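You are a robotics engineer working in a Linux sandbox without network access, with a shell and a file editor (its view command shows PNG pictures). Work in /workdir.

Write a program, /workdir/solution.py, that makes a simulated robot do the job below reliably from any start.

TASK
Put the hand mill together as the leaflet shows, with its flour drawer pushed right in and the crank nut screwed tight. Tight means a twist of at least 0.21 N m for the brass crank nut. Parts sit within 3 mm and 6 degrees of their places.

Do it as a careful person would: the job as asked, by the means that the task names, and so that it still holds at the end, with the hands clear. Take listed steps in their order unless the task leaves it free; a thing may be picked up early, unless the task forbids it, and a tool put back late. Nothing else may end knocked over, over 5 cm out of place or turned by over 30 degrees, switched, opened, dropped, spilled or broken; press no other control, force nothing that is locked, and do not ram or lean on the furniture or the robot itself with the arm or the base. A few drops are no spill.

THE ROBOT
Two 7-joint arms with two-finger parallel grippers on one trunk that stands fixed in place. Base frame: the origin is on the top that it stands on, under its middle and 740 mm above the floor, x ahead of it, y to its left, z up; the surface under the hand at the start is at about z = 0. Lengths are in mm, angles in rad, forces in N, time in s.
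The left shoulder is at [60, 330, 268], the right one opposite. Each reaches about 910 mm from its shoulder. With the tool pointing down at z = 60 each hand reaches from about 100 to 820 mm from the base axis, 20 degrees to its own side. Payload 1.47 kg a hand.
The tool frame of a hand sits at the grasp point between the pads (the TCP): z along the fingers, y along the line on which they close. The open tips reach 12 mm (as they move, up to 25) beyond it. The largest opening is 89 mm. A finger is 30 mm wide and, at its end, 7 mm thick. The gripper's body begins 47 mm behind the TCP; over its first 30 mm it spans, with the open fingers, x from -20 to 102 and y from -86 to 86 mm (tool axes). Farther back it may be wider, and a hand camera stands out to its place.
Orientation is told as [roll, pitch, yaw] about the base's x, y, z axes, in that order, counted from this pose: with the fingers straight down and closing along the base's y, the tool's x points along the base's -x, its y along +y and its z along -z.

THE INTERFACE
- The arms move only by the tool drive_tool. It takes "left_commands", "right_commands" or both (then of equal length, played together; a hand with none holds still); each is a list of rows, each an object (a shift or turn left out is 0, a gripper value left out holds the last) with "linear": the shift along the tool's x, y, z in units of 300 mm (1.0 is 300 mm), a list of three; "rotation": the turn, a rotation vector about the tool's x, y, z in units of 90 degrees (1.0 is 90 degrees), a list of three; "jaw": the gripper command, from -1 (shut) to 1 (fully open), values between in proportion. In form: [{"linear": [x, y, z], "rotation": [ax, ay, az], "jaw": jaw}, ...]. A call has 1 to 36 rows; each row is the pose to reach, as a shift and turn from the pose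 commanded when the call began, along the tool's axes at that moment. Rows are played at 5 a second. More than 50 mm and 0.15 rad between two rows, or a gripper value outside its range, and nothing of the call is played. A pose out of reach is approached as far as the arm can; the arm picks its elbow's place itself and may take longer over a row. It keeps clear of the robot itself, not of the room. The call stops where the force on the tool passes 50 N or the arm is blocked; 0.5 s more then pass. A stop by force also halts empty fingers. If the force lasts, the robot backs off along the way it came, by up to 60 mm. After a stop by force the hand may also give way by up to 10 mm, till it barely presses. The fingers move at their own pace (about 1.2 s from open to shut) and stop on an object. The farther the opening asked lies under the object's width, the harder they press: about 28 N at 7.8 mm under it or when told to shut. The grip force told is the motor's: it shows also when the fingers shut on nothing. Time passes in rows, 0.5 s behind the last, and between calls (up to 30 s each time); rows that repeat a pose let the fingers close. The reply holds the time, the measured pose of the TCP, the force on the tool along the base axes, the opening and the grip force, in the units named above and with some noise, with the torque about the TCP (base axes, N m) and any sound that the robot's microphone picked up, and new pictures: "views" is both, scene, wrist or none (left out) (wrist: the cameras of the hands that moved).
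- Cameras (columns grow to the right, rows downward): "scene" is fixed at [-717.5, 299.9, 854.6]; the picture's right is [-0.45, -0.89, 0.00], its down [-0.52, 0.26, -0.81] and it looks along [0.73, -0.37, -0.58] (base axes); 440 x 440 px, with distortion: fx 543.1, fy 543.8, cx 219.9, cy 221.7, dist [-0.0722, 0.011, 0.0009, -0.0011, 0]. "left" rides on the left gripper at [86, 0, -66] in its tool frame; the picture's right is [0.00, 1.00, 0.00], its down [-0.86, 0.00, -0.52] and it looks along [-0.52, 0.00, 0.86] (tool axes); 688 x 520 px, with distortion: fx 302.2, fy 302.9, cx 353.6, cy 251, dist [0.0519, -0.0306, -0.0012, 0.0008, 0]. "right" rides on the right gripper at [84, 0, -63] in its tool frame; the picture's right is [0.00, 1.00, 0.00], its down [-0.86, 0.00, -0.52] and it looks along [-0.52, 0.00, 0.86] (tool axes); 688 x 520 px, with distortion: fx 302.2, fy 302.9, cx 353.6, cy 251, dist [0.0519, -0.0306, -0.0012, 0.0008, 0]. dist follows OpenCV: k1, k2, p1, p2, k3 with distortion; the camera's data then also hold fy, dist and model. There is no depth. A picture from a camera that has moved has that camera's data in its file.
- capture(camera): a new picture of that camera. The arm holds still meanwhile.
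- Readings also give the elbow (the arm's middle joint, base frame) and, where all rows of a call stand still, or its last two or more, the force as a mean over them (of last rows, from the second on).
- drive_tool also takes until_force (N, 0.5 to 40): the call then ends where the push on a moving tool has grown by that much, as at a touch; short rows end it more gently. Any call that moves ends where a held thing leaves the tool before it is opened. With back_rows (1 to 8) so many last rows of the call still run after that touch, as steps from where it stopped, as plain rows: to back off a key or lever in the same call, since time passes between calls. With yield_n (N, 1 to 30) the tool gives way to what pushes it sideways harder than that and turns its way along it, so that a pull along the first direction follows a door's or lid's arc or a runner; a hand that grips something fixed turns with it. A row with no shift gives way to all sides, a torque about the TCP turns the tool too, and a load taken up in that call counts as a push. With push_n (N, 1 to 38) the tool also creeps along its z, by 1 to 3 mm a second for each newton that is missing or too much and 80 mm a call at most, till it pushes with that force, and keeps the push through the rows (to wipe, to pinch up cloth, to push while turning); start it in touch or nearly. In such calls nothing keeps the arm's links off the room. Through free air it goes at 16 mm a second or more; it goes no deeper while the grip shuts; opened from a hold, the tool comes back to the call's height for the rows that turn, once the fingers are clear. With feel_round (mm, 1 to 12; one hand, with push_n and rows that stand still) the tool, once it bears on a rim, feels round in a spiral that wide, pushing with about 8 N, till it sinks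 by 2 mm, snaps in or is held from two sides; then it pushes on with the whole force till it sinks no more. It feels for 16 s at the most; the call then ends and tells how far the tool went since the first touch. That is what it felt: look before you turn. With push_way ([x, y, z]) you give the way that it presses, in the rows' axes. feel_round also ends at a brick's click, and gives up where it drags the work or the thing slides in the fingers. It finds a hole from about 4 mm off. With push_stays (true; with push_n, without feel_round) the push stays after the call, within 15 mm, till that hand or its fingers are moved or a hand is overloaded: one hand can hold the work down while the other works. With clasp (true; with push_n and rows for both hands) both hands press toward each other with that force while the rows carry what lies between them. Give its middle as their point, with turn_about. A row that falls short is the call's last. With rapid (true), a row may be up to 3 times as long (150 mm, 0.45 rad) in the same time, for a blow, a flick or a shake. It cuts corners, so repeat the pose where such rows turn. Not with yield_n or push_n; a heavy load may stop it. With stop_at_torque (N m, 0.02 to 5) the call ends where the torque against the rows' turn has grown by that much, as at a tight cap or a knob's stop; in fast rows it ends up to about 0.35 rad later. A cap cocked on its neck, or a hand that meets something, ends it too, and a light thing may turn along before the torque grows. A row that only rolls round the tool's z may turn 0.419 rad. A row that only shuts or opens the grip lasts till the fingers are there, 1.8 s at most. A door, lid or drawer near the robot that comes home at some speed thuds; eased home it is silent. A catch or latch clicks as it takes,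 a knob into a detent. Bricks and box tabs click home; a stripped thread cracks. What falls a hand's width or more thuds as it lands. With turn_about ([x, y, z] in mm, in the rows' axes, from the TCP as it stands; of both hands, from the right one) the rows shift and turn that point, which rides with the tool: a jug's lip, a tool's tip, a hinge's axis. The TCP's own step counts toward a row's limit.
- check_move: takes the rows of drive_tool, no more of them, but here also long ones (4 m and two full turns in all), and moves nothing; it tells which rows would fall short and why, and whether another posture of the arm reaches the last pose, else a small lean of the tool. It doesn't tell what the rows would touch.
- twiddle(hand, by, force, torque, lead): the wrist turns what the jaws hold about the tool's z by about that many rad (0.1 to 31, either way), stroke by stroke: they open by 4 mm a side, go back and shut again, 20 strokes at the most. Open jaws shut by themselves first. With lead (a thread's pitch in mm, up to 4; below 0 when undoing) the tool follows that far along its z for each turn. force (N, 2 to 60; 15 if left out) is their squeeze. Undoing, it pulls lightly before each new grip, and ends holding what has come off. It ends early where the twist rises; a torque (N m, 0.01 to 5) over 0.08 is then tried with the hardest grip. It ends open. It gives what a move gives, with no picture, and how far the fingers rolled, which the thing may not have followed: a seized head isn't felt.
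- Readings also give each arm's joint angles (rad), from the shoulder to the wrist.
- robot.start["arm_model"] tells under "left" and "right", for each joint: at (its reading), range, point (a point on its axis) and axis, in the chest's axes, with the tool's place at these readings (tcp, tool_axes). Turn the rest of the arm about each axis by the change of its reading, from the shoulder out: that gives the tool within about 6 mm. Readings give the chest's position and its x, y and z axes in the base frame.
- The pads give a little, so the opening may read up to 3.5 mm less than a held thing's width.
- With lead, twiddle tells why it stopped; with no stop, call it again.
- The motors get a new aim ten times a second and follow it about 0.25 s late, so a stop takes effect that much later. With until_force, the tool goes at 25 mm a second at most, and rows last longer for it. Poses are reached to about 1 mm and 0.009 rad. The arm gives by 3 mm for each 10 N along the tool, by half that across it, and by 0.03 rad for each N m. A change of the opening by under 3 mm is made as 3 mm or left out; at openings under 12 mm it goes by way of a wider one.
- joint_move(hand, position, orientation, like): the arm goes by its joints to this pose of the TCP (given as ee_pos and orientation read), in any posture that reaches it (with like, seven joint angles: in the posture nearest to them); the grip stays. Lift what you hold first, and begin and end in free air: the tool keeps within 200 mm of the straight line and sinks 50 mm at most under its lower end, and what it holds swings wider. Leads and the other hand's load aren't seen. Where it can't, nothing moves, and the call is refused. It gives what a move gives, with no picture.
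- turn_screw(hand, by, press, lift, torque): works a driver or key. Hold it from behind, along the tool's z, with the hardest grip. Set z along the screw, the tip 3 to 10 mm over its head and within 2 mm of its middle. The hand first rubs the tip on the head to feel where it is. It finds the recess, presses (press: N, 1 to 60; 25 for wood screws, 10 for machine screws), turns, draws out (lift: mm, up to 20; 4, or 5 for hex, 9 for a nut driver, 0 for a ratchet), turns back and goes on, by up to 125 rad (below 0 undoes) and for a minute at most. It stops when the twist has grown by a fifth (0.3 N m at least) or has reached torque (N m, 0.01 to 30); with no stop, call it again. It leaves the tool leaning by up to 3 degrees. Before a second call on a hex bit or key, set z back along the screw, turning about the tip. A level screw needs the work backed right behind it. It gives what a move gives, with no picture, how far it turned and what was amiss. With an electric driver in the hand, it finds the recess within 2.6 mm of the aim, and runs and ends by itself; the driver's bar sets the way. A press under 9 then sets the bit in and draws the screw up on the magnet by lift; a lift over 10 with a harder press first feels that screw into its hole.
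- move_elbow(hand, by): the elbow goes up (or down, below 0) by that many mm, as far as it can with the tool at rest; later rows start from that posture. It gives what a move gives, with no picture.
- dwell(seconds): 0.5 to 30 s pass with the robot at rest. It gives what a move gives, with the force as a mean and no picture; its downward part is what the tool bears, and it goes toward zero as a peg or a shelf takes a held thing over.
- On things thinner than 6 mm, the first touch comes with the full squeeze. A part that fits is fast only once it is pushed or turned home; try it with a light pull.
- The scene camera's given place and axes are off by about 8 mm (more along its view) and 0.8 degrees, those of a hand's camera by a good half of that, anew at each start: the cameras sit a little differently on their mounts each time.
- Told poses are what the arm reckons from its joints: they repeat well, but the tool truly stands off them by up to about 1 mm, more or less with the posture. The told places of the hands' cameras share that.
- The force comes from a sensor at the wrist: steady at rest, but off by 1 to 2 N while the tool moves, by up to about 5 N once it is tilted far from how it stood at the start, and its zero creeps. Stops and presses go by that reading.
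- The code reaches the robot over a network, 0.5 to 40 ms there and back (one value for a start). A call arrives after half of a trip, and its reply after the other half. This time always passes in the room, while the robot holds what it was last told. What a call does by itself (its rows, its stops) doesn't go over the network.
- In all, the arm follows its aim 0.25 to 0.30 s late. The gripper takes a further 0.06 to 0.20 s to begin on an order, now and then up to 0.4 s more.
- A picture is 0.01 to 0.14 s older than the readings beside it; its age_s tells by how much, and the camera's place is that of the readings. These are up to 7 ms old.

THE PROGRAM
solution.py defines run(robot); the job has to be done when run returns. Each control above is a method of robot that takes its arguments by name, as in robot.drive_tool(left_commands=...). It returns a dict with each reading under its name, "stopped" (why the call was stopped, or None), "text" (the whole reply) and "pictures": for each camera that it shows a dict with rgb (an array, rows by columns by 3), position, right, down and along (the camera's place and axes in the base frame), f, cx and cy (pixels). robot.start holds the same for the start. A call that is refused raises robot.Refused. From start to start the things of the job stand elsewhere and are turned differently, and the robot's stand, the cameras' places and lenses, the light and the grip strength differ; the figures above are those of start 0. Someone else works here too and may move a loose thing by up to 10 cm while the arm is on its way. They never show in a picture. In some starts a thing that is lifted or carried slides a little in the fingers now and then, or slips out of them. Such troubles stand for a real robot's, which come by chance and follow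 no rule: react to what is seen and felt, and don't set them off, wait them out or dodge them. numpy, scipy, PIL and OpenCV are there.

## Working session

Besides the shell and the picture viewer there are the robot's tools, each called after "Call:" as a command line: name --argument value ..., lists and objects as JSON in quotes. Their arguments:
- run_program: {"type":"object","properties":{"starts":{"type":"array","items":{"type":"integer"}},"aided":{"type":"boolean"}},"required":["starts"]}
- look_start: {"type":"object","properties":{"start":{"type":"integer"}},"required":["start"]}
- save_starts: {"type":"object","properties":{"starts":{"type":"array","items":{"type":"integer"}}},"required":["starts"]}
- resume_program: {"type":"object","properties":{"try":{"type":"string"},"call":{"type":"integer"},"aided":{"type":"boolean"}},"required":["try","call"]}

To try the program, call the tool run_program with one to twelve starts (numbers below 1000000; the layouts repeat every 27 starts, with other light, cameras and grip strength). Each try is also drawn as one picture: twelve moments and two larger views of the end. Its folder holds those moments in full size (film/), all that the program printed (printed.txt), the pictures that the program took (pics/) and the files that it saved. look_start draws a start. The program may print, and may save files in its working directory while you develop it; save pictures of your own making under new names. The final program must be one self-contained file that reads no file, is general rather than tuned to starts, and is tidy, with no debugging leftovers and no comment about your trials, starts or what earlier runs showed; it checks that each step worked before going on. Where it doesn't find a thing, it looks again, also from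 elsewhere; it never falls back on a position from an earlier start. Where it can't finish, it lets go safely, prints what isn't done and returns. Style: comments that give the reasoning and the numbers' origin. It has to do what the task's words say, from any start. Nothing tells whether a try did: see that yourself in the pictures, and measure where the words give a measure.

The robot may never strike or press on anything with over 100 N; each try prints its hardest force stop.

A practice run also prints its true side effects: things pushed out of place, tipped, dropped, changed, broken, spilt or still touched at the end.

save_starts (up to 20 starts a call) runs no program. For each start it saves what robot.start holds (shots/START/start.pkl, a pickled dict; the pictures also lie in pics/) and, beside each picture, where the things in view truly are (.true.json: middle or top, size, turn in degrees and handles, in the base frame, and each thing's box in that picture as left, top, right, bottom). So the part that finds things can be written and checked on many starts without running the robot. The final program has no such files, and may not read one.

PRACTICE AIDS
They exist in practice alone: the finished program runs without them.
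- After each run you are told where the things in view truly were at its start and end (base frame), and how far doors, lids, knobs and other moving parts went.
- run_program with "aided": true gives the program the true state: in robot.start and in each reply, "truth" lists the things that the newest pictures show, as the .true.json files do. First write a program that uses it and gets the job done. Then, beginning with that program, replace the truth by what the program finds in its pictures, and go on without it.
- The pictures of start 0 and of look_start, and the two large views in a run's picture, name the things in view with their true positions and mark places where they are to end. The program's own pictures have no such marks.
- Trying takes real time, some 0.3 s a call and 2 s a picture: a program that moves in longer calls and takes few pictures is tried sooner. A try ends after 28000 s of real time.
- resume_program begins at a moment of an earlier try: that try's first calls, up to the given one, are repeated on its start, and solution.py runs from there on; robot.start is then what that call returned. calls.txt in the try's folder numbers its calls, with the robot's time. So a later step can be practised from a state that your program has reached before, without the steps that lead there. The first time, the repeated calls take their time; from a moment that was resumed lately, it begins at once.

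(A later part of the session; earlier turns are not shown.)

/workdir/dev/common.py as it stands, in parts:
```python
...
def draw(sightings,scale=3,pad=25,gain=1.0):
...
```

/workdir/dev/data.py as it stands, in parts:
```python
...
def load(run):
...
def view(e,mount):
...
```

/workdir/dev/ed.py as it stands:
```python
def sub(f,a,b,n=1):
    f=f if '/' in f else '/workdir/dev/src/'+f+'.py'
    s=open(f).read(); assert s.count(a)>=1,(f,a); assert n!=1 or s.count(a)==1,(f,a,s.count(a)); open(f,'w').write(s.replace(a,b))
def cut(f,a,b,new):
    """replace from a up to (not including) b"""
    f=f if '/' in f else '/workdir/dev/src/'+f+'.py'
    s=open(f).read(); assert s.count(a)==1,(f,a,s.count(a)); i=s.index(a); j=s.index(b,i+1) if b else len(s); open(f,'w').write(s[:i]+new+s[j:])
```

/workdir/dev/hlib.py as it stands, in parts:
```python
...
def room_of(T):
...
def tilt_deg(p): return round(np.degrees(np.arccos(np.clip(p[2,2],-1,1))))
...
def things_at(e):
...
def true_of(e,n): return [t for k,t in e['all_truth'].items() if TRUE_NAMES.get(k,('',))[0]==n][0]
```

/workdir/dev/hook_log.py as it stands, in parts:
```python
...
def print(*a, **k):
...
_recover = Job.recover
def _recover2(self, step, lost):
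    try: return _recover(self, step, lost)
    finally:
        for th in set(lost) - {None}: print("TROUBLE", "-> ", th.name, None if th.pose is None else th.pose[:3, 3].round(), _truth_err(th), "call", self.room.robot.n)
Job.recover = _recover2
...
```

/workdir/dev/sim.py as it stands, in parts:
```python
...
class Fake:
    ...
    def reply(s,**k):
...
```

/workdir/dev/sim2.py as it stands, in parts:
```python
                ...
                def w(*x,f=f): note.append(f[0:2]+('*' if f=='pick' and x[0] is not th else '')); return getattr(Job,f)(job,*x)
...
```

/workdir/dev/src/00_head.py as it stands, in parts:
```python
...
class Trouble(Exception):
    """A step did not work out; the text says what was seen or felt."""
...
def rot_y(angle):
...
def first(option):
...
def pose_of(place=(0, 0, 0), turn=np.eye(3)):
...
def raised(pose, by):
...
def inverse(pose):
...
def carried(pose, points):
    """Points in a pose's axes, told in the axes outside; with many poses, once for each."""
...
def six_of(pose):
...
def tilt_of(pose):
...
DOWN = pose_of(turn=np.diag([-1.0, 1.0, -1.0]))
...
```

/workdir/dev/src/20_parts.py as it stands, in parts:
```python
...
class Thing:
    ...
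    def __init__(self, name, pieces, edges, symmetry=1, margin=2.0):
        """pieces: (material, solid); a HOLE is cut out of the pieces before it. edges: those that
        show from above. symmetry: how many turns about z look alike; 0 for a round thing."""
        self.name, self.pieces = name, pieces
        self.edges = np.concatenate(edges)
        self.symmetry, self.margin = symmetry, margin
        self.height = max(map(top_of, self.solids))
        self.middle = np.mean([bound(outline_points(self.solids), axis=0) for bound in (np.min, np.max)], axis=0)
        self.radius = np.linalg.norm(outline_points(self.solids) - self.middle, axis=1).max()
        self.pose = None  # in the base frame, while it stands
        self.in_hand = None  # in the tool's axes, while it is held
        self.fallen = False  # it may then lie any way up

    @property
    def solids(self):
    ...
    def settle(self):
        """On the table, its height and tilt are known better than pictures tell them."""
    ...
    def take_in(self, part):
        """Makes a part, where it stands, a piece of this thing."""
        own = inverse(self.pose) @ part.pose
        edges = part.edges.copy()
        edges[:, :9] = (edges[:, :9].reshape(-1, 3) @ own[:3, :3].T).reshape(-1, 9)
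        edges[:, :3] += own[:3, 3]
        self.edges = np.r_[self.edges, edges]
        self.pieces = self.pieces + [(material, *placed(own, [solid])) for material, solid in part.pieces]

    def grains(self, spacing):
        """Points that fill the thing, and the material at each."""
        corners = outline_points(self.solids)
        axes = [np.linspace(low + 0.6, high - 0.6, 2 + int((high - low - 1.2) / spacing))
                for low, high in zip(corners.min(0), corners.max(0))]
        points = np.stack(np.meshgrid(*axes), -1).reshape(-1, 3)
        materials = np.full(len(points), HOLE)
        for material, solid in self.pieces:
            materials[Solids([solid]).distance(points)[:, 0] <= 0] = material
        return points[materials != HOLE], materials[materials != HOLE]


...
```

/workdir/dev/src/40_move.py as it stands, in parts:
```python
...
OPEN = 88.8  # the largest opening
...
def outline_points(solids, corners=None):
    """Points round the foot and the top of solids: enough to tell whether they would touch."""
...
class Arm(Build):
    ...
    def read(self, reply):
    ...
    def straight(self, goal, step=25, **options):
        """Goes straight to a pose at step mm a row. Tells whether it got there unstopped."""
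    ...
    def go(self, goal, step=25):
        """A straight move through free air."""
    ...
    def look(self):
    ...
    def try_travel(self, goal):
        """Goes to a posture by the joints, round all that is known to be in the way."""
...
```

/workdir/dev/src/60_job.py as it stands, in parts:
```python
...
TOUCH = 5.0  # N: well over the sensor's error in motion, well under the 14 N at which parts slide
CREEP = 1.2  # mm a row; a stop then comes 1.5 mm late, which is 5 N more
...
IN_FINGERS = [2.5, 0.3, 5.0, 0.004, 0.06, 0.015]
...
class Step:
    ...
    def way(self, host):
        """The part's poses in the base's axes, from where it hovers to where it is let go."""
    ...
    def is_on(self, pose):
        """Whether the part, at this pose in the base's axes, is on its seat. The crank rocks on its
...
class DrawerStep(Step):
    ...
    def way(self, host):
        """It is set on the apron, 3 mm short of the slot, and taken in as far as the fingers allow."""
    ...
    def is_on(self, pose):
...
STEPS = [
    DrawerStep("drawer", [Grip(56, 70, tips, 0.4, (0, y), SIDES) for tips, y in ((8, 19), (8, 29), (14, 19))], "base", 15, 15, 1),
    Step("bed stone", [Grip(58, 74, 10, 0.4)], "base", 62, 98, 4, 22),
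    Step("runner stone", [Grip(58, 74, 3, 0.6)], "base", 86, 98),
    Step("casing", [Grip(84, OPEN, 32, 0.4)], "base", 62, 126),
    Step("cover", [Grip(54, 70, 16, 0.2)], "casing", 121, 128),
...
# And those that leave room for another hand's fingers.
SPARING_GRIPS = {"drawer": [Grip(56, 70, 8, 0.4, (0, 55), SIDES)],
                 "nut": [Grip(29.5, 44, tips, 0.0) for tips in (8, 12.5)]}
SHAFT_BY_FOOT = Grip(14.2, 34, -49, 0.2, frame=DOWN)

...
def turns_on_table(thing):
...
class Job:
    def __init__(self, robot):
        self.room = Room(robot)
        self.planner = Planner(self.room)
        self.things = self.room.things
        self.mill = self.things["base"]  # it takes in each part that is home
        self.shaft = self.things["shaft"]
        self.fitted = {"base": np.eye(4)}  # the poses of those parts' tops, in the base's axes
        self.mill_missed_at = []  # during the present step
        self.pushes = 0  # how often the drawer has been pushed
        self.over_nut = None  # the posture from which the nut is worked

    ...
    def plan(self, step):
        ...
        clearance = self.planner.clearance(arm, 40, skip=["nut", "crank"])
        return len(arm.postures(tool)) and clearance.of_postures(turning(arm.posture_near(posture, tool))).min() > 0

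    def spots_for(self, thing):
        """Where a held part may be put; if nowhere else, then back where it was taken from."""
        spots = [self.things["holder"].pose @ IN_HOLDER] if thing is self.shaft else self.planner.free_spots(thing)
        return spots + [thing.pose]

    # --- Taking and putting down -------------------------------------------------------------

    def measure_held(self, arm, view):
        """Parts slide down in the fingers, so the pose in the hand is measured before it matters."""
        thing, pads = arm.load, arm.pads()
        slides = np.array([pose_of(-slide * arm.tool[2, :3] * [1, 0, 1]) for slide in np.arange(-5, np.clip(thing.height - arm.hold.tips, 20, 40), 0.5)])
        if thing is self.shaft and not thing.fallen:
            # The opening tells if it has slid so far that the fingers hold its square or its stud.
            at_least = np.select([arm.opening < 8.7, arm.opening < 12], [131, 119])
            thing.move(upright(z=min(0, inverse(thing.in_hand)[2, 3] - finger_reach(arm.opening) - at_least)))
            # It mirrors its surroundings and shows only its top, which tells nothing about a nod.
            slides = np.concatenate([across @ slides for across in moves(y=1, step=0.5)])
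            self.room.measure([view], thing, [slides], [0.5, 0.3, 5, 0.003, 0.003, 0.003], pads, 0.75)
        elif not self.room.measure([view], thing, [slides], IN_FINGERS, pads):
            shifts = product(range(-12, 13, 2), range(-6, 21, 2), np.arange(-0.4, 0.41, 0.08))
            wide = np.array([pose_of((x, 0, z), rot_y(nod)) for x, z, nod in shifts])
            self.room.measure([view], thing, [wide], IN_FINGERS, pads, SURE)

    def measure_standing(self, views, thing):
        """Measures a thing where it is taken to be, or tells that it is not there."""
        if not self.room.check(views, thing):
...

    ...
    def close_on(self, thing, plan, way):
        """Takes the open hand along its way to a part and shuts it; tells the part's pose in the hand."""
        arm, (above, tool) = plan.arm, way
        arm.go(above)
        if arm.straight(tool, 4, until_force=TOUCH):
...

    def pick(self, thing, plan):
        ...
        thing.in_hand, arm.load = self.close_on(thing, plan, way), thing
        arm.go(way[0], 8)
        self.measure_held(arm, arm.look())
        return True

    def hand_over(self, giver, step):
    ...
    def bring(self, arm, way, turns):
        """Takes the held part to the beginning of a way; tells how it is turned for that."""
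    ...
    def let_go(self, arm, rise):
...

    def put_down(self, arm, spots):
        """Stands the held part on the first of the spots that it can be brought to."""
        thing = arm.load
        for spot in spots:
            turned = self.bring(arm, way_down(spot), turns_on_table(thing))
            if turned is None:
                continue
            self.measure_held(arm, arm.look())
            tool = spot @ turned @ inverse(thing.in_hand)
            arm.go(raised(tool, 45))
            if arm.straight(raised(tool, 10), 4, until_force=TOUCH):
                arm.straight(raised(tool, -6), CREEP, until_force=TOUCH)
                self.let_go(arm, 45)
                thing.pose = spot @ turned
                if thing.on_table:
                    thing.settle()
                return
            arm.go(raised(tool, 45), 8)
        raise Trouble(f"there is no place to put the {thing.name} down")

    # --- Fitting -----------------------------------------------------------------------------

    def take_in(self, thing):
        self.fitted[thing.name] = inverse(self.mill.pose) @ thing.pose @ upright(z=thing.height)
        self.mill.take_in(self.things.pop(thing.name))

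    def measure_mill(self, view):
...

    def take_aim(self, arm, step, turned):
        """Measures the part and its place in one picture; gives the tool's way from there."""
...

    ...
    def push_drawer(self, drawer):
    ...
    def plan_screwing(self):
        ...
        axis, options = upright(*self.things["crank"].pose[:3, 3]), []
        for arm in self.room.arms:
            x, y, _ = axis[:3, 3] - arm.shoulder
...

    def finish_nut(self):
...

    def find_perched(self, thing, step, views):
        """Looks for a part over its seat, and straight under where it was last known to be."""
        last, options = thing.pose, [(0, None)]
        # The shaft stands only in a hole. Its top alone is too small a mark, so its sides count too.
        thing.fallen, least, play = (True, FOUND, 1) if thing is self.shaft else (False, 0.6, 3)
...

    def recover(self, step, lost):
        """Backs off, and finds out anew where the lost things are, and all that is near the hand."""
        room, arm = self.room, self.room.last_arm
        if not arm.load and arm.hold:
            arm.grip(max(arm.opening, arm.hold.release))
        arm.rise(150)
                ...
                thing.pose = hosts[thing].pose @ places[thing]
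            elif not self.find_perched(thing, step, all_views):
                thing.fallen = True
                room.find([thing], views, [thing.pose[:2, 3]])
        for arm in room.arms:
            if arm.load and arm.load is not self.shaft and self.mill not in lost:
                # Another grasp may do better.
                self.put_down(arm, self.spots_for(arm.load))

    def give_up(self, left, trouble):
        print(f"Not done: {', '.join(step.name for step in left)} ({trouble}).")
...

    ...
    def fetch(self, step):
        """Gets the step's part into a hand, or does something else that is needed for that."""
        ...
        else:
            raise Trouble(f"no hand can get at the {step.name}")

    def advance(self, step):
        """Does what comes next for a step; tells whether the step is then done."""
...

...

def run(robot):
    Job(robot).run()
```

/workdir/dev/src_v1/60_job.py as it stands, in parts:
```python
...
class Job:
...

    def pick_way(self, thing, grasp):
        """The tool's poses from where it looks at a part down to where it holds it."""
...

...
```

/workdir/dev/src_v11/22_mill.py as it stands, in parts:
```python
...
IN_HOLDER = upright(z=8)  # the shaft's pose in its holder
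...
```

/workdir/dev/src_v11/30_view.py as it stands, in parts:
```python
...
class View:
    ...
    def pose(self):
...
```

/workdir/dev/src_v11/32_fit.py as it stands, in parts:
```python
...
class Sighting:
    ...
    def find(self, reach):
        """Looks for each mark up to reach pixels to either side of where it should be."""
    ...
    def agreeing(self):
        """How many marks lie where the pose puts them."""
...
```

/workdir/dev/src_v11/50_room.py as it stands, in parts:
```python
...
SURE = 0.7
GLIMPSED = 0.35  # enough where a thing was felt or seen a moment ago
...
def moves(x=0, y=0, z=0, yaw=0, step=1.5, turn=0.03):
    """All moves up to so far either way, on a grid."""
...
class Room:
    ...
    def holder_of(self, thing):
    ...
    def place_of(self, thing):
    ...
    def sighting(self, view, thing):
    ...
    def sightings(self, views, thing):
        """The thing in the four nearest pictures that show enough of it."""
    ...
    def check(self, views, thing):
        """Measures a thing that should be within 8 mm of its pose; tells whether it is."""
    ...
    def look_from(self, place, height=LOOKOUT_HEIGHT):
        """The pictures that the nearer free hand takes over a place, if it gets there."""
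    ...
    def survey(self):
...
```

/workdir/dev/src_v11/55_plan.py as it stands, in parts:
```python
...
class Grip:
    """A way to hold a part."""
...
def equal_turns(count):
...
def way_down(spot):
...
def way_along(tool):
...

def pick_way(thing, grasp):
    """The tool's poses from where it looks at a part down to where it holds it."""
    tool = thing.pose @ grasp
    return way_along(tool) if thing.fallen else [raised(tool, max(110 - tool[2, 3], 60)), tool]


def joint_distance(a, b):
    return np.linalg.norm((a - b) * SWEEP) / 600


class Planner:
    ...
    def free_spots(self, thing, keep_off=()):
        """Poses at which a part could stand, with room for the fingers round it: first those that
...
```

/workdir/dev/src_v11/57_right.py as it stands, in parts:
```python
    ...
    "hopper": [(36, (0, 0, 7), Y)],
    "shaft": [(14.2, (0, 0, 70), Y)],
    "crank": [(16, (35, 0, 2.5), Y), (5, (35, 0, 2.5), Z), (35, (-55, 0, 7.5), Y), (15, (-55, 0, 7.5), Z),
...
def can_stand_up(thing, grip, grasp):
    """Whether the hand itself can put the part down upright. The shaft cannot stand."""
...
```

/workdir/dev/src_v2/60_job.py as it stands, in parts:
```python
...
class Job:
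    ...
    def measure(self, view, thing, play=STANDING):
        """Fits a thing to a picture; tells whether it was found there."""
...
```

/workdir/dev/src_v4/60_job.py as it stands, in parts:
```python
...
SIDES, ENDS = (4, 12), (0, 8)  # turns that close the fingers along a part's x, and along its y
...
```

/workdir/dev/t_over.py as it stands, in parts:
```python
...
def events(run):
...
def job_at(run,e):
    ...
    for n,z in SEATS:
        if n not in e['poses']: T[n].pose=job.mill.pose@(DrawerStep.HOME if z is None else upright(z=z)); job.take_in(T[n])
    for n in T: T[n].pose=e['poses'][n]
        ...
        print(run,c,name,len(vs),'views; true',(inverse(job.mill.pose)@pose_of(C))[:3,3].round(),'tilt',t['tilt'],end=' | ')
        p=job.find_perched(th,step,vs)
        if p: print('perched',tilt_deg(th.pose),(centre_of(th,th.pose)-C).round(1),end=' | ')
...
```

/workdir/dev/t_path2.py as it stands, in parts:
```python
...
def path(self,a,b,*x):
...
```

View /workdir/dev/v.png

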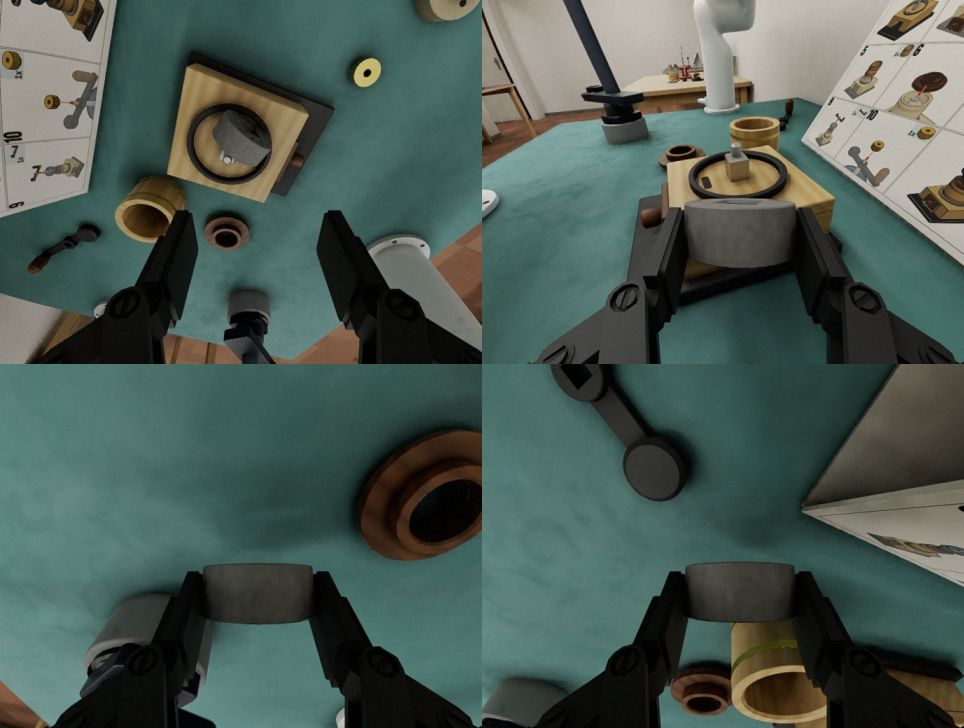

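```bash
cd /workdir/dev; export OMP_NUM_THREADS=1 OPENBLAS_NUM_THREADS=1; cat > e.py <<'EOF'
from ed import *
# mill parts can be given back
sub('20_parts','''        self.fallen = False  # it may then lie any way up
''','''        self.fallen = False  # it may then lie any way up
        self.taken = []  # the parts that it has taken in, and how it looked before each
''')
sub('20_parts','''        edges = part.edges.copy()
''','''        self.taken.append((part, own, self.edges, self.pieces))
        edges = part.edges.copy()
''')
sub('20_parts','''    def grains(self, spacing):''','''    def give_back(self):
        """Makes the part that was taken in last a thing of its own again."""
        part, own, self.edges, self.pieces = self.taken.pop()
        part.pose = self.pose @ own
        return part

    def grains(self, spacing):''')
# picking
cut('55_plan','def pick_way','def joint_distance','''def pick_way(thing, grasp):
    """The tool's poses where it looks at a part, where it takes it, and where it has lifted it."""
    tool = thing.pose @ grasp
    above = raised(tool, max(110 - tool[2, 3], 60))
    return [way_along(tool)[0] if thing.fallen else above, tool, above]


''')
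sub('60_job','''        arm, (above, tool) = plan.arm, way
''','''        arm, (above, tool, *_) = plan.arm, way
''')
sub('60_job','''        arm.go(way[0], 8)
        self.measure_held(arm, arm.look())
        return True''','''        arm.go(way[2], 8)
        self.measure_held(arm, arm.look())
        return True''')
cut('60_job','''            shifts = product(range(-12, 13, 2)''','''    def measure_standing''','''            self.search_in_hand(arm, view)

    def search_in_hand(self, arm, view):
        """For a part that has been pushed aside. One that was fallen may have caught on something
        as it was lifted, and have nodded far."""
        thing, pads, options = arm.load, arm.pads(), [(0, arm.load.in_hand)]
        shifts = product(range(-12, 13, 2), range(-6, 21, 2), np.arange(-0.4, 0.41, 0.08))
        wide = np.array([pose_of((x, 0, z), rot_y(nod)) for x, z, nod in shifts])
        for nod in np.arange(-1.5, 1.6, 0.5) if thing.fallen else [0]:
            thing.in_hand = options[0][1] @ pads @ pose_of(turn=rot_y(nod)) @ inverse(pads)
            share = self.room.measure([view], thing, [wide], IN_FINGERS, pads, SURE)
            options.append((share * len(self.room.sighting(view, thing).edges), thing.in_hand))
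        thing.in_hand = max(options, key=first)[1]

''')
sub('60_job','''SPARING_GRIPS = {"drawer": [Grip(56, 70, 8, 0.4, (0, 55), SIDES)],
                 "nut": [Grip(29.5, 44, tips, 0.0) for tips in (8, 12.5)]}''','''SPARING_GRIPS = {"drawer": [Grip(56, 70, 8, 0.4, (0, 55), SIDES)],
                 "bed stone": [Grip(58, 74, 15, 0.2)], "runner stone": [Grip(58, 74, 13, 0.2)],
                 "casing": [Grip(84, OPEN, 48, 0.2)], "nut": [Grip(29.5, 44, tips, 0.0) for tips in (8, 12.5)]}''')
sub('57_right','''    "shaft": [(14.2, (0, 0, 70), Y)],''','''    "shaft": [(14.2, (0, 0, z), Y) for z in (70, 40, 100)],''')
cut('60_job','''        """Where a held part may be put; if''','''    # --- Taking and putting''','''        """Where a held part may be put: upright if it can be, else as it lies under a hand that
        points down; if nowhere else, then back where it was taken from."""
        free, hanging = self.planner.free_spots(thing), DOWN @ thing.in_hand
        lying = raised(hanging, -carried(hanging, outline_points(thing.solids, 24))[:, 2].min())
        lying[:2, 3] -= carried(lying, thing.middle)[:2]
        standing = [self.things["holder"].pose @ IN_HOLDER] if thing is self.shaft else free
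        return standing + [spot @ turned @ lying for spot in free for turned in equal_turns(4)] + [thing.pose]

''')
sub('60_job','''                thing.pose = spot @ turned
                if thing.on_table:''','''                thing.pose, thing.fallen = spot @ turned, spot[2, 2] < np.cos(0.08)
                if thing.on_table:''')
# the steps that are left
sub('60_job','''        self.mill_missed_at = []  # during the present step
''','''        self.left = list(STEPS)
        self.mill_missed_at = []  # during the present step
''')
sub('60_job','''    def find_perched(self, thing, step, views):
        """Looks for a part over its seat, and straight under where it was last known to be."""
        last, options = thing.pose, [(0, None)]
''','''    def from_axis(self, thing):
        return np.linalg.norm((carried(thing.pose, thing.middle) - self.mill.pose[:3, 3])[:2])

    def check_top(self):
        """A part that falls on the mill may knock off the one that was fitted last, whose step is
        then to do again. The drawer cannot be hit, and the shaft holds all that it goes through."""
        step = STEPS[STEPS.index(self.left[0]) - 1]
        if step not in STEPS[1:6]:
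            return
        views = self.room.look_from(self.mill.pose[:2, 3])
        self.room.check(views, self.mill)
        part = self.things[step.name] = self.mill.give_back()
        if self.room.sightings(views, part) and not self.room.measure(views, part, deviations=[1, 1, 1, 0.01, 0.01, 0.05], least=GLIMPSED):
            self.left.insert(0, step)
            raise Trouble(f"the {part.name} is no longer on its seat", part)
        self.take_in(part)

    def find_perched(self, thing, views):
        """Looks for a part over its seat, and straight under where it was last known to be."""
        step, last, options = self.left[0], thing.pose, [(0, None)]
''')
sub('60_job','''    def recover(self, step, lost):''','''    def recover(self, lost):''')
sub('60_job','''        room, arm = self.room, self.room.last_arm
''','''        room, arm = self.room, self.room.last_arm
        hit = any(thing in lost and not thing.on_table and self.from_axis(thing) < 150 for thing in room.standing())
''')
sub('60_job','self.find_perched(thing, step, all_views)','self.find_perched(thing, all_views)')
sub('60_job','''                room.find([thing], views, [thing.pose[:2, 3]])
''','''                room.find([thing], views, [thing.pose[:2, 3]])
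        lost.clear()
        if hit:
            self.check_top()
''')
cut('60_job','    def give_up','        for arm in self.room.arms:','''    def give_up(self, trouble):
        print(f"Not done: {', '.join(step.name for step in self.left)} ({trouble}).")
''')
sub('60_job','''            raise Trouble(f"no hand can get at the {step.name}")''','''            raise Trouble(f"no hand can get at the {step.name}", thing if thing.fallen else None)''')
cut('60_job','    def advance','def run(robot)','''    def is_in_the_way(self, thing):
        return thing.held or (self.room.place_of(thing)[2] > 40 and self.from_axis(thing) < 90)

    def advance(self):
        """Does what comes next. A part that is not yet due, but lies on the mill, is put aside first."""
        step = next((each for each in self.left[1:] if self.is_in_the_way(self.things[each.name])), self.left[0])
        thing, due = self.things[step.name], step is self.left[0]
        arm = self.room.holder_of(thing)
        if arm and due and arm.hold in step.grips and tilt_of(thing.in_hand) < 0.85:
            thing.fallen = False
            (self.fit_drawer if step.name == "drawer" else self.fit_part)(arm, step)
        elif arm and thing.fallen and not can_stand_up(thing, arm.hold, inverse(thing.in_hand)):
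            self.hand_over(arm, step)
        elif arm:
            self.put_down(arm, self.spots_for(thing))
        elif not (due and step.is_on(inverse(self.mill.pose) @ thing.pose)):
            self.fetch(step)
        else:
            if step.name == "drawer":
                self.push_drawer(thing)
            elif step.name == "nut":
                self.finish_nut()
            if step.name not in ("crank", "nut"):
                self.take_in(thing)
            self.left.remove(step)

    def persist(self, step):
        """A step takes three rounds if all goes well."""
        troubles, lost = [], []
        self.planner.failed.clear()
        self.mill_missed_at.clear()
        for _ in range(60):
            try:
                if lost:
                    self.recover(lost)
                self.advance()
            except Trouble as trouble:
                print("TROUBLE", step.name, trouble)
                troubles.append(str(trouble))
                lost.append(trouble.lost)
                if troubles.count(str(trouble)) > 4:
                    raise
            if step not in self.left:
                return
        raise Trouble(f"there was no getting on with the {step.name}")

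    def run(self):
        try:
            self.room.survey()
            for step in STEPS:
                self.persist(step)
        except Trouble as trouble:
            self.give_up(trouble)
        for arm in self.room.arms:
            arm.try_travel(arm.home)


''')
sub('/workdir/dev/hook_log.py','''def _recover2(self, step, lost):
    try: return _recover(self, step, lost)
    finally:
        for th in set(lost) - {None}:''','''def _recover2(self, lost):
    were = set(lost) - {None}
    try: return _recover(self, lost)
    finally:
        for th in were:''')
sub('/workdir/dev/t_over.py','job.find_perched(th,step,vs)','job.find_perched(th,vs)')
sub('/workdir/dev/t_over.py','job.take_in(T[n])','job.take_in(T[n]); job.left.pop(0)')
EOF
python3 e.py; grep -n "take_in\|fallen" src/60_job.py | cut -c1-160
```

```text
124:        if thing.fallen and not (plan and plan.cost < 2 * EASY):
201:        if thing is self.shaft and not thing.fallen:
212:        """For a part that has been pushed aside. One that was fallen may have caught on something
217:        for nod in np.arange(-1.5, 1.6, 0.5) if thing.fallen else [0]:
229:        """What a part rests on that is neither fallen nor on the table."""
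234:        if thing is self.shaft and not thing.fallen:
299:        giver.load, taker.load, thing.fallen = None, thing, plan.grip is SHAFT_BY_FOOT
337:                thing.pose, thing.fallen = spot @ turned, spot[2, 2] < np.cos(0.08)
346:    def take_in(self, thing):
348:        self.mill.take_in(self.things.pop(thing.name))
679:        self.take_in(part)
685:        thing.fallen, least, play = (True, FOUND, 1) if thing is self.shaft else (False, 0.6, 3)
696:        thing.pose, thing.fallen = pose if share else last, False
709:        aloft = [thing for thing in room.standing() if not (thing.on_table or thing.fallen)]
721:                thing.fallen = True
759:            raise Trouble(f"no hand can get at the {step.name}", thing if thing.fallen else None)
770:            thing.fallen = False
772:        elif arm and thing.fallen and not can_stand_up(thing, arm.hold, inverse(thing.in_hand)):
784:                self.take_in(thing)
```

```bash
cd /workdir/dev; export OMP_NUM_THREADS=1 OPENBLAS_NUM_THREADS=1; cat > e.py <<'EOF'
from ed import *
cut('60_job','    def put_down','    # --- Fitting','''    def put_down(self, arm, spots):
        """Sets the held part on the first of the spots that it can be brought to."""
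        thing, touched_early = arm.load, False
        for spot in spots:
            turned = self.bring(arm, way_down(spot), turns_on_table(thing))
            if turned is None:
                continue
            self.measure_held(arm, arm.look())
            tool = spot @ turned @ inverse(thing.in_hand)
            arm.go(raised(tool, 45))
            if arm.straight(raised(tool, 10), 4, until_force=TOUCH):
                arm.straight(raised(tool, -6), CREEP, until_force=TOUCH)
                self.let_go(arm, 45)
                thing.pose, thing.fallen = spot @ turned, spot[2, 2] < np.cos(0.08)
                if thing.on_table:
                    thing.settle()
                return
            if touched_early:
                # At two spots in a row: then it is the table that it touches.
                self.let_go(arm, 45)
                raise Trouble(f"the {thing.name} was not held as it seemed to be", thing)
            touched_early = True
            arm.go(raised(tool, 45), 8)
        raise Trouble(f"there is no place to put the {thing.name} down")

''')
sub('60_job','if arm.load and arm.load is not self.shaft and self.mill not in lost:','if arm.load and (arm.load.fallen or arm.load is not self.shaft) and not mill_moved:')
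sub('60_job','''        hit = any(''','''        mill_moved = self.mill in lost
        hit = any(''')
EOF
python3 e.py; cat > t_nod2.py <<'EOF'
from t_over import *
L=load('042:4'); ims=[]
for c in (180,258):
    e=[e for e in L if e['call']==c][0]
    job,rb=job_at('042:4',e); th=job.things['bed stone']; room=job.room; del room.measure,room.sightings
    for a in job.room.arms: rb.q[a.name]=e['q'][a.name]; rb.w[a.name]=e['opening'][a.name]
    for a in job.room.arms: a.read(rb.reply()); a.aim=a.tool
    arm=job.room.arms[0]; arm.load=th; th.fallen=True; arm.hold=STEPS[1].grips[0]; th.in_hand=e['load'][1]; v=view(e,e['mount']); arm.tool=v.tool
    t0=time.time(); job.measure_held(arm,v); print(six_of(inverse(e['load'][1])@th.in_hand), time.time()-t0, true_of(e,'bed stone')['tilt'],tilt_deg(v.tool@th.in_hand))
    s=room.sighting(v,th); s.find(2); print(len(s.edges),s.agreeing()); ims.append(cv2.resize(draw([s],scale=300,pad=30),(400,300)))
cv2.imwrite('v.png',np.hstack(ims))
EOF
python3 t_nod2.py; (timeout 500 python3 sim.py 0 1 3 14 > /tmp/a.txt 2>&1 & timeout 500 python3 sim2.py 0 4 > /tmp/b.txt 2>&1; wait); cat /tmp/a.txt /tmp/b.txt
```

```text
[ 9.88 -4.16  1.55 -0.39 -0.93 -0.  ] 0.5742824077606201 148 149
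91 78
[10.51 -4.41  2.63 -0.33 -0.79 -0.  ] 0.9881191253662109 48 49
34 31
0 calls 275 37 s
1 calls 286 18 s
3 calls 271 21 s
14 calls 277 43 s
0 dra173:pi,ha,pu,pi(7) bed90:pi(3) run136:pi,ha,pu,pi(5) cas180:pi,ha,pu,pi(7) cov180:pi,ha,pu,pi(6) hop56:pi(3) sha90:pi,ha,ha(5) cra90:pi,ha,pu,pi(5) nut90:pi,[the right arm found no free way],pi,ha,[the right arm found no free way],pu,pi(36)
4 dra173:pi,ha,pu,pi(5) bed90:pi(2) run136:pi,ha,pu,pi(7) cas90:pi,ha,pu,pi(7) cov180:pi,ha,pu,pi(6) hop56:pi(3) sha90:pi,ha,ha(13) cra167:pi,ha,pu,pi(5) nut90:pi,ha,pu,pi(21)
```

View /workdir/dev/v.png

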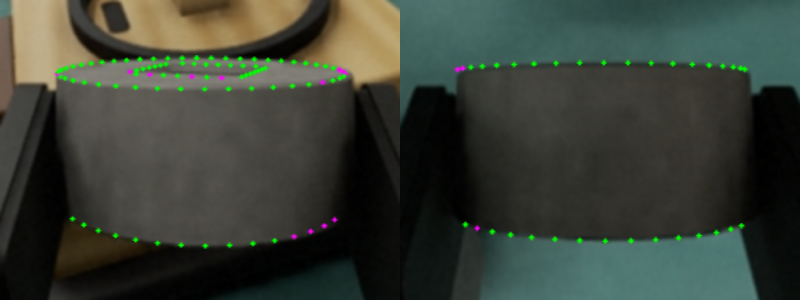

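```bash
cd /workdir/dev; export OMP_NUM_THREADS=1 OPENBLAS_NUM_THREADS=1; cat > t_top2.py <<'EOF'
from t_over import *
for run in sys.argv[1:]:
    L=load(run)
    for c,name in events(run):
        k=[i for i,e in enumerate(L) if e['call']>=c][0]; es=[]
        while k<len(L) and L[k]['where']=='look_round' and len(es)<4 and (not es or np.linalg.norm(L[k]['tool'][:3,3]-es[0]['tool'][:3,3])<5): es.append(L[k]); k+=1
        T=things_at(es[0]); room=room_of(T); th=T[name]; mill=T['base']
        if name in('drawer','bed stone','crank','nut') or np.linalg.norm((th.pose-mill.pose)[:2,3])>150: continue
        after=[e for e in L[k:] if e['where']!='look_round']
        th.pose=after[0]['poses'].get(name) if after else None
        vs=[view(e,e['mount']) for e in es]; sm=room.check(vs,mill); out=[]
        for _ in range(2):
            p=T['x']=mill.give_back(); n=sum(len(s.edges) for s in room.sightings(vs,p))
            sh=room.measure(vs,p,deviations=[1,1,1,.01,.01,.05],least=0); t=true_of(es[-1],p.name)
            out.append((p.name,n,round(float(sh),2),'true at',(inverse(mill.pose)@pose_of(t['centre']))[:3,3].round())); del T['x']
            if sh>0.35: break
        print(run,c,name,len(vs),'mill',round(sm,2),out,flush=True)
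EOF
python3 t_top2.py 042:0 042:1 042:2 042:3 042:4 042:5 041:1 041:3 041:5 039:121
```

```text
042:0 259 runner stone 4 mill 0.93 [('bed stone', 252, 0.98, 'true at', array([ 1., -1., 74.]))]
042:0 315 casing 4 mill 0.93 [('runner stone', 61, 0.79, 'true at', array([  1.,  -0., 106.]))]
042:1 206 hopper 4 mill 0.92 [('cover', 62, 0.73, 'true at', array([  0.,  -1., 135.]))]
042:1 274 shaft 4 mill 0.52 [('hopper', 683, 0.15, 'true at', array([  83., -158.,   40.])), ('cover', 364, 0.27, 'true at', array([  82., -166.,   68.]))]
042:2 215 runner stone 4 mill 0.77 [('bed stone', 294, 0.41, 'true at', array([ 0., -0., 74.]))]
042:2 244 casing 4 mill 0.82 [('runner stone', 575, 0.65, 'true at', array([  1.,   1., 106.]))]
042:2 353 cover 4 mill 0.91 [('casing', 340, 0.87, 'true at', array([ 0.,  0., 95.]))]
042:3 197 hopper 4 mill 0.87 [('cover', 407, 0.84, 'true at', array([  0.,   0., 135.]))]
042:3 328 shaft 4 mill 0.57 [('hopper', 683, 0.25, 'true at', array([-136.,  167.,   32.])), ('cover', 373, 0.87, 'true at', array([  1.,  -1., 135.]))]
042:4 485 runner stone 4 mill 0.92 [('bed stone', 292, 0.95, 'true at', array([-1., -1., 74.]))]
042:4 560 casing 4 mill 0.63 [('runner stone', 571, 0.49, 'true at', array([ -1.,  -0., 106.]))]
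042:4 587 cover 4 mill 0.91 [('casing', 340, 0.85, 'true at', array([-0., -0., 95.]))]
042:5 195 hopper 4 mill 0.88 [('cover', 407, 0.84, 'true at', array([ -0.,  -1., 135.]))]
042:5 306 shaft 2 mill 0.57 [('hopper', 344, 0.27, 'true at', array([217.,  51.,  39.])), ('cover', 186, 0.8, 'true at', array([ -1.,  -1., 136.]))]
041:1 199 hopper 4 mill 0.59 [('cover', 397, 0.15, 'true at', array([  0.,   0., 135.])), ('casing', 345, 0.12, 'true at', array([ 1., -1., 95.]))]
041:3 178 hopper 1 mill 0.0 [('cover', 93, 0.35, 'true at', array([ -0.,   1., 136.]))]
041:5 255 hopper 4 mill 0.57 [('cover', 404, 0.32, 'true at', array([ -1.,  -1., 136.])), ('casing', 343, 0.1, 'true at', array([-1., -1., 96.]))]
039:121 240 cover 4 mill 0.9 [('casing', 334, 0.91, 'true at', array([-0., -0., 96.]))]
039:121 559 shaft 1 mill 0.87 [('hopper', 148, 0.97, 'true at', array([  0.,  -0., 163.]))]
```

```bash
cd /workdir/dev; export OMP_NUM_THREADS=1 OPENBLAS_NUM_THREADS=1; cat > t_top3.py <<'EOF'
from hlib import *
from collections import defaultdict
R=defaultdict(list)
for d in sorted(glob.glob('/workdir/runs/037_*')+glob.glob('/workdir/runs/038_*')+glob.glob('/workdir/runs/040_*')):
    run=os.path.basename(d).replace('_start',':'); L=load(run); done=set()
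    for k,e in enumerate(L):
        if e['where']!='take_aim' or e['load'][0] in done or e['load'][0] in('drawer','bed stone','crank','nut'): continue
        name=e['load'][0]; done.add(name); nx=L[k+1]
        T=things_at(nx if name in nx['poses'] else e); mill=T['base']; th=T[name]; th.in_hand=nx['load'][1] if nx['load'] else e['load'][1]
        v=view(e,e['mount']); p=T['x']=mill.give_back(); room=room_of(T)
        class A: load=th; mount=v.mount
        room.arms=[A]; 
        room.holder_of=lambda t:None
        s=room.sighting(v,p); n=len(s.edges); sh=room.measure([v],p,[moves(2,2,step=1)],[1,1,1,.01,.01,.05],least=0)
        R[p.name].append((n,round(float(sh),2)))
for k,v in R.items(): print(k,sorted(v,key=lambda x:x[1]))
EOF
python3 t_top3.py
```

```text
Traceback (most recent call last):
  File "/workdir/dev/t_top3.py", line 5, in <module>
    run=os.path.basename(d).replace('_start',':'); L=load(run); done=set()
                                                     ~~~~^^^^^
  File "/workdir/dev/data.py", line 11, in load
    L=pickle.load(open(d+'/log.pkl','rb')); fs=[f for f in sorted(glob.glob(d+'/pics/*.png'),key=lambda f:int(os.path.basename(f).split('_')[0])) if not os.path.basename(f).startswith('000')]
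                  ~~~~^^^^^^^^^^^^^^^^^^^
FileNotFoundError: [Errno 2] No such file or directory: '/workdir/runs/038_start117/log.pkl'
```

```bash
cd /workdir; ls dev; wc -l dev/src/*; cat dev/build.sh; cat dev/over.sh
```

```text
build.sh
bundle.pkl
bundle.py
col.npy
common.py
data.py
ddata.py
e.py
e1.py
e2.py
e3.py
e4.py
ed.py
evid.py
hlib.py
hook_aid.py
hook_bias.py
hook_body.py
hook_drop.py
hook_inject.py
hook_log.py
hook_meet.py
hook_over.py
hook_survey.py
inj.sh
k0.py
kin0.py
lay.py
lay.txt
lay0.png
lay1.png
lg.py
mont.py
nod.py
over.sh
p0.txt
p1.txt
pic.py
plot.py
rect.py
scenes0.png
scenes1.png
scenes2.png
sim.py
sim2.py
slips.py
sph.py
sph2.py
src
src_t
src_v1
src_v10
src_v11
src_v2
src_v3
src_v4
src_v5
src_v6
src_v7
src_v8
src_v9
t_24.py
t_8.py
t_a.py
t_aim.py
t_b.py
t_body.py
t_cal.py
t_cam.py
t_col.py
t_col2.py
t_d.py
t_d1.py
t_d2.py
t_d3.py
t_d4.py
t_dr.py
t_e.py
t_e2.py
t_f.py
t_fing.py
t_h.py
t_hunt.py
t_hunt2.py
t_hunt3.py
t_hunt4.py
t_m2.py
t_meet.py
t_nod2.py
t_nut.py
t_on.py
t_on_mill.py
t_over.py
t_p2.py
t_p3.py
t_p4.py
t_path.py
t_path2.py
t_plan.py
t_pr.py
t_prep.py
t_s1.py
t_sh.py
t_sh2.py
t_sh3.py
t_slid.py
t_stud.py
t_thru.py
t_top.py
t_top2.py
t_top3.py
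t_und.py
t_wall.py
t_x.py
t_z.py
tr.sh
tri.py
truthmap.py
tt.sh
v.png
v2.png
xlib.py
   172 dev/src/00_head.py
   141 dev/src/10_kin.py
   148 dev/src/20_parts.py
    97 dev/src/22_mill.py
   127 dev/src/30_view.py
   135 dev/src/32_fit.py
    98 dev/src/34_find.py
   149 dev/src/36_hunt.py
   393 dev/src/40_move.py
   326 dev/src/50_room.py
   156 dev/src/55_plan.py
   121 dev/src/57_right.py
   825 dev/src/60_job.py
  2888 total
#!/bin/bash
# build.sh [hook files...]
cd /workdir; cat dev/src/*.py > solution.py
for h in "$@"; do cat dev/hook_$h.py >> solution.py; done
python3 -m py_compile solution.py && wc -l solution.py
#!/bin/bash
cd /workdir/dev; ./build.sh log over; sed -i "s#__PARTS__#$1#; s/__STOP__/${2:-0}/" ../solution.py
```

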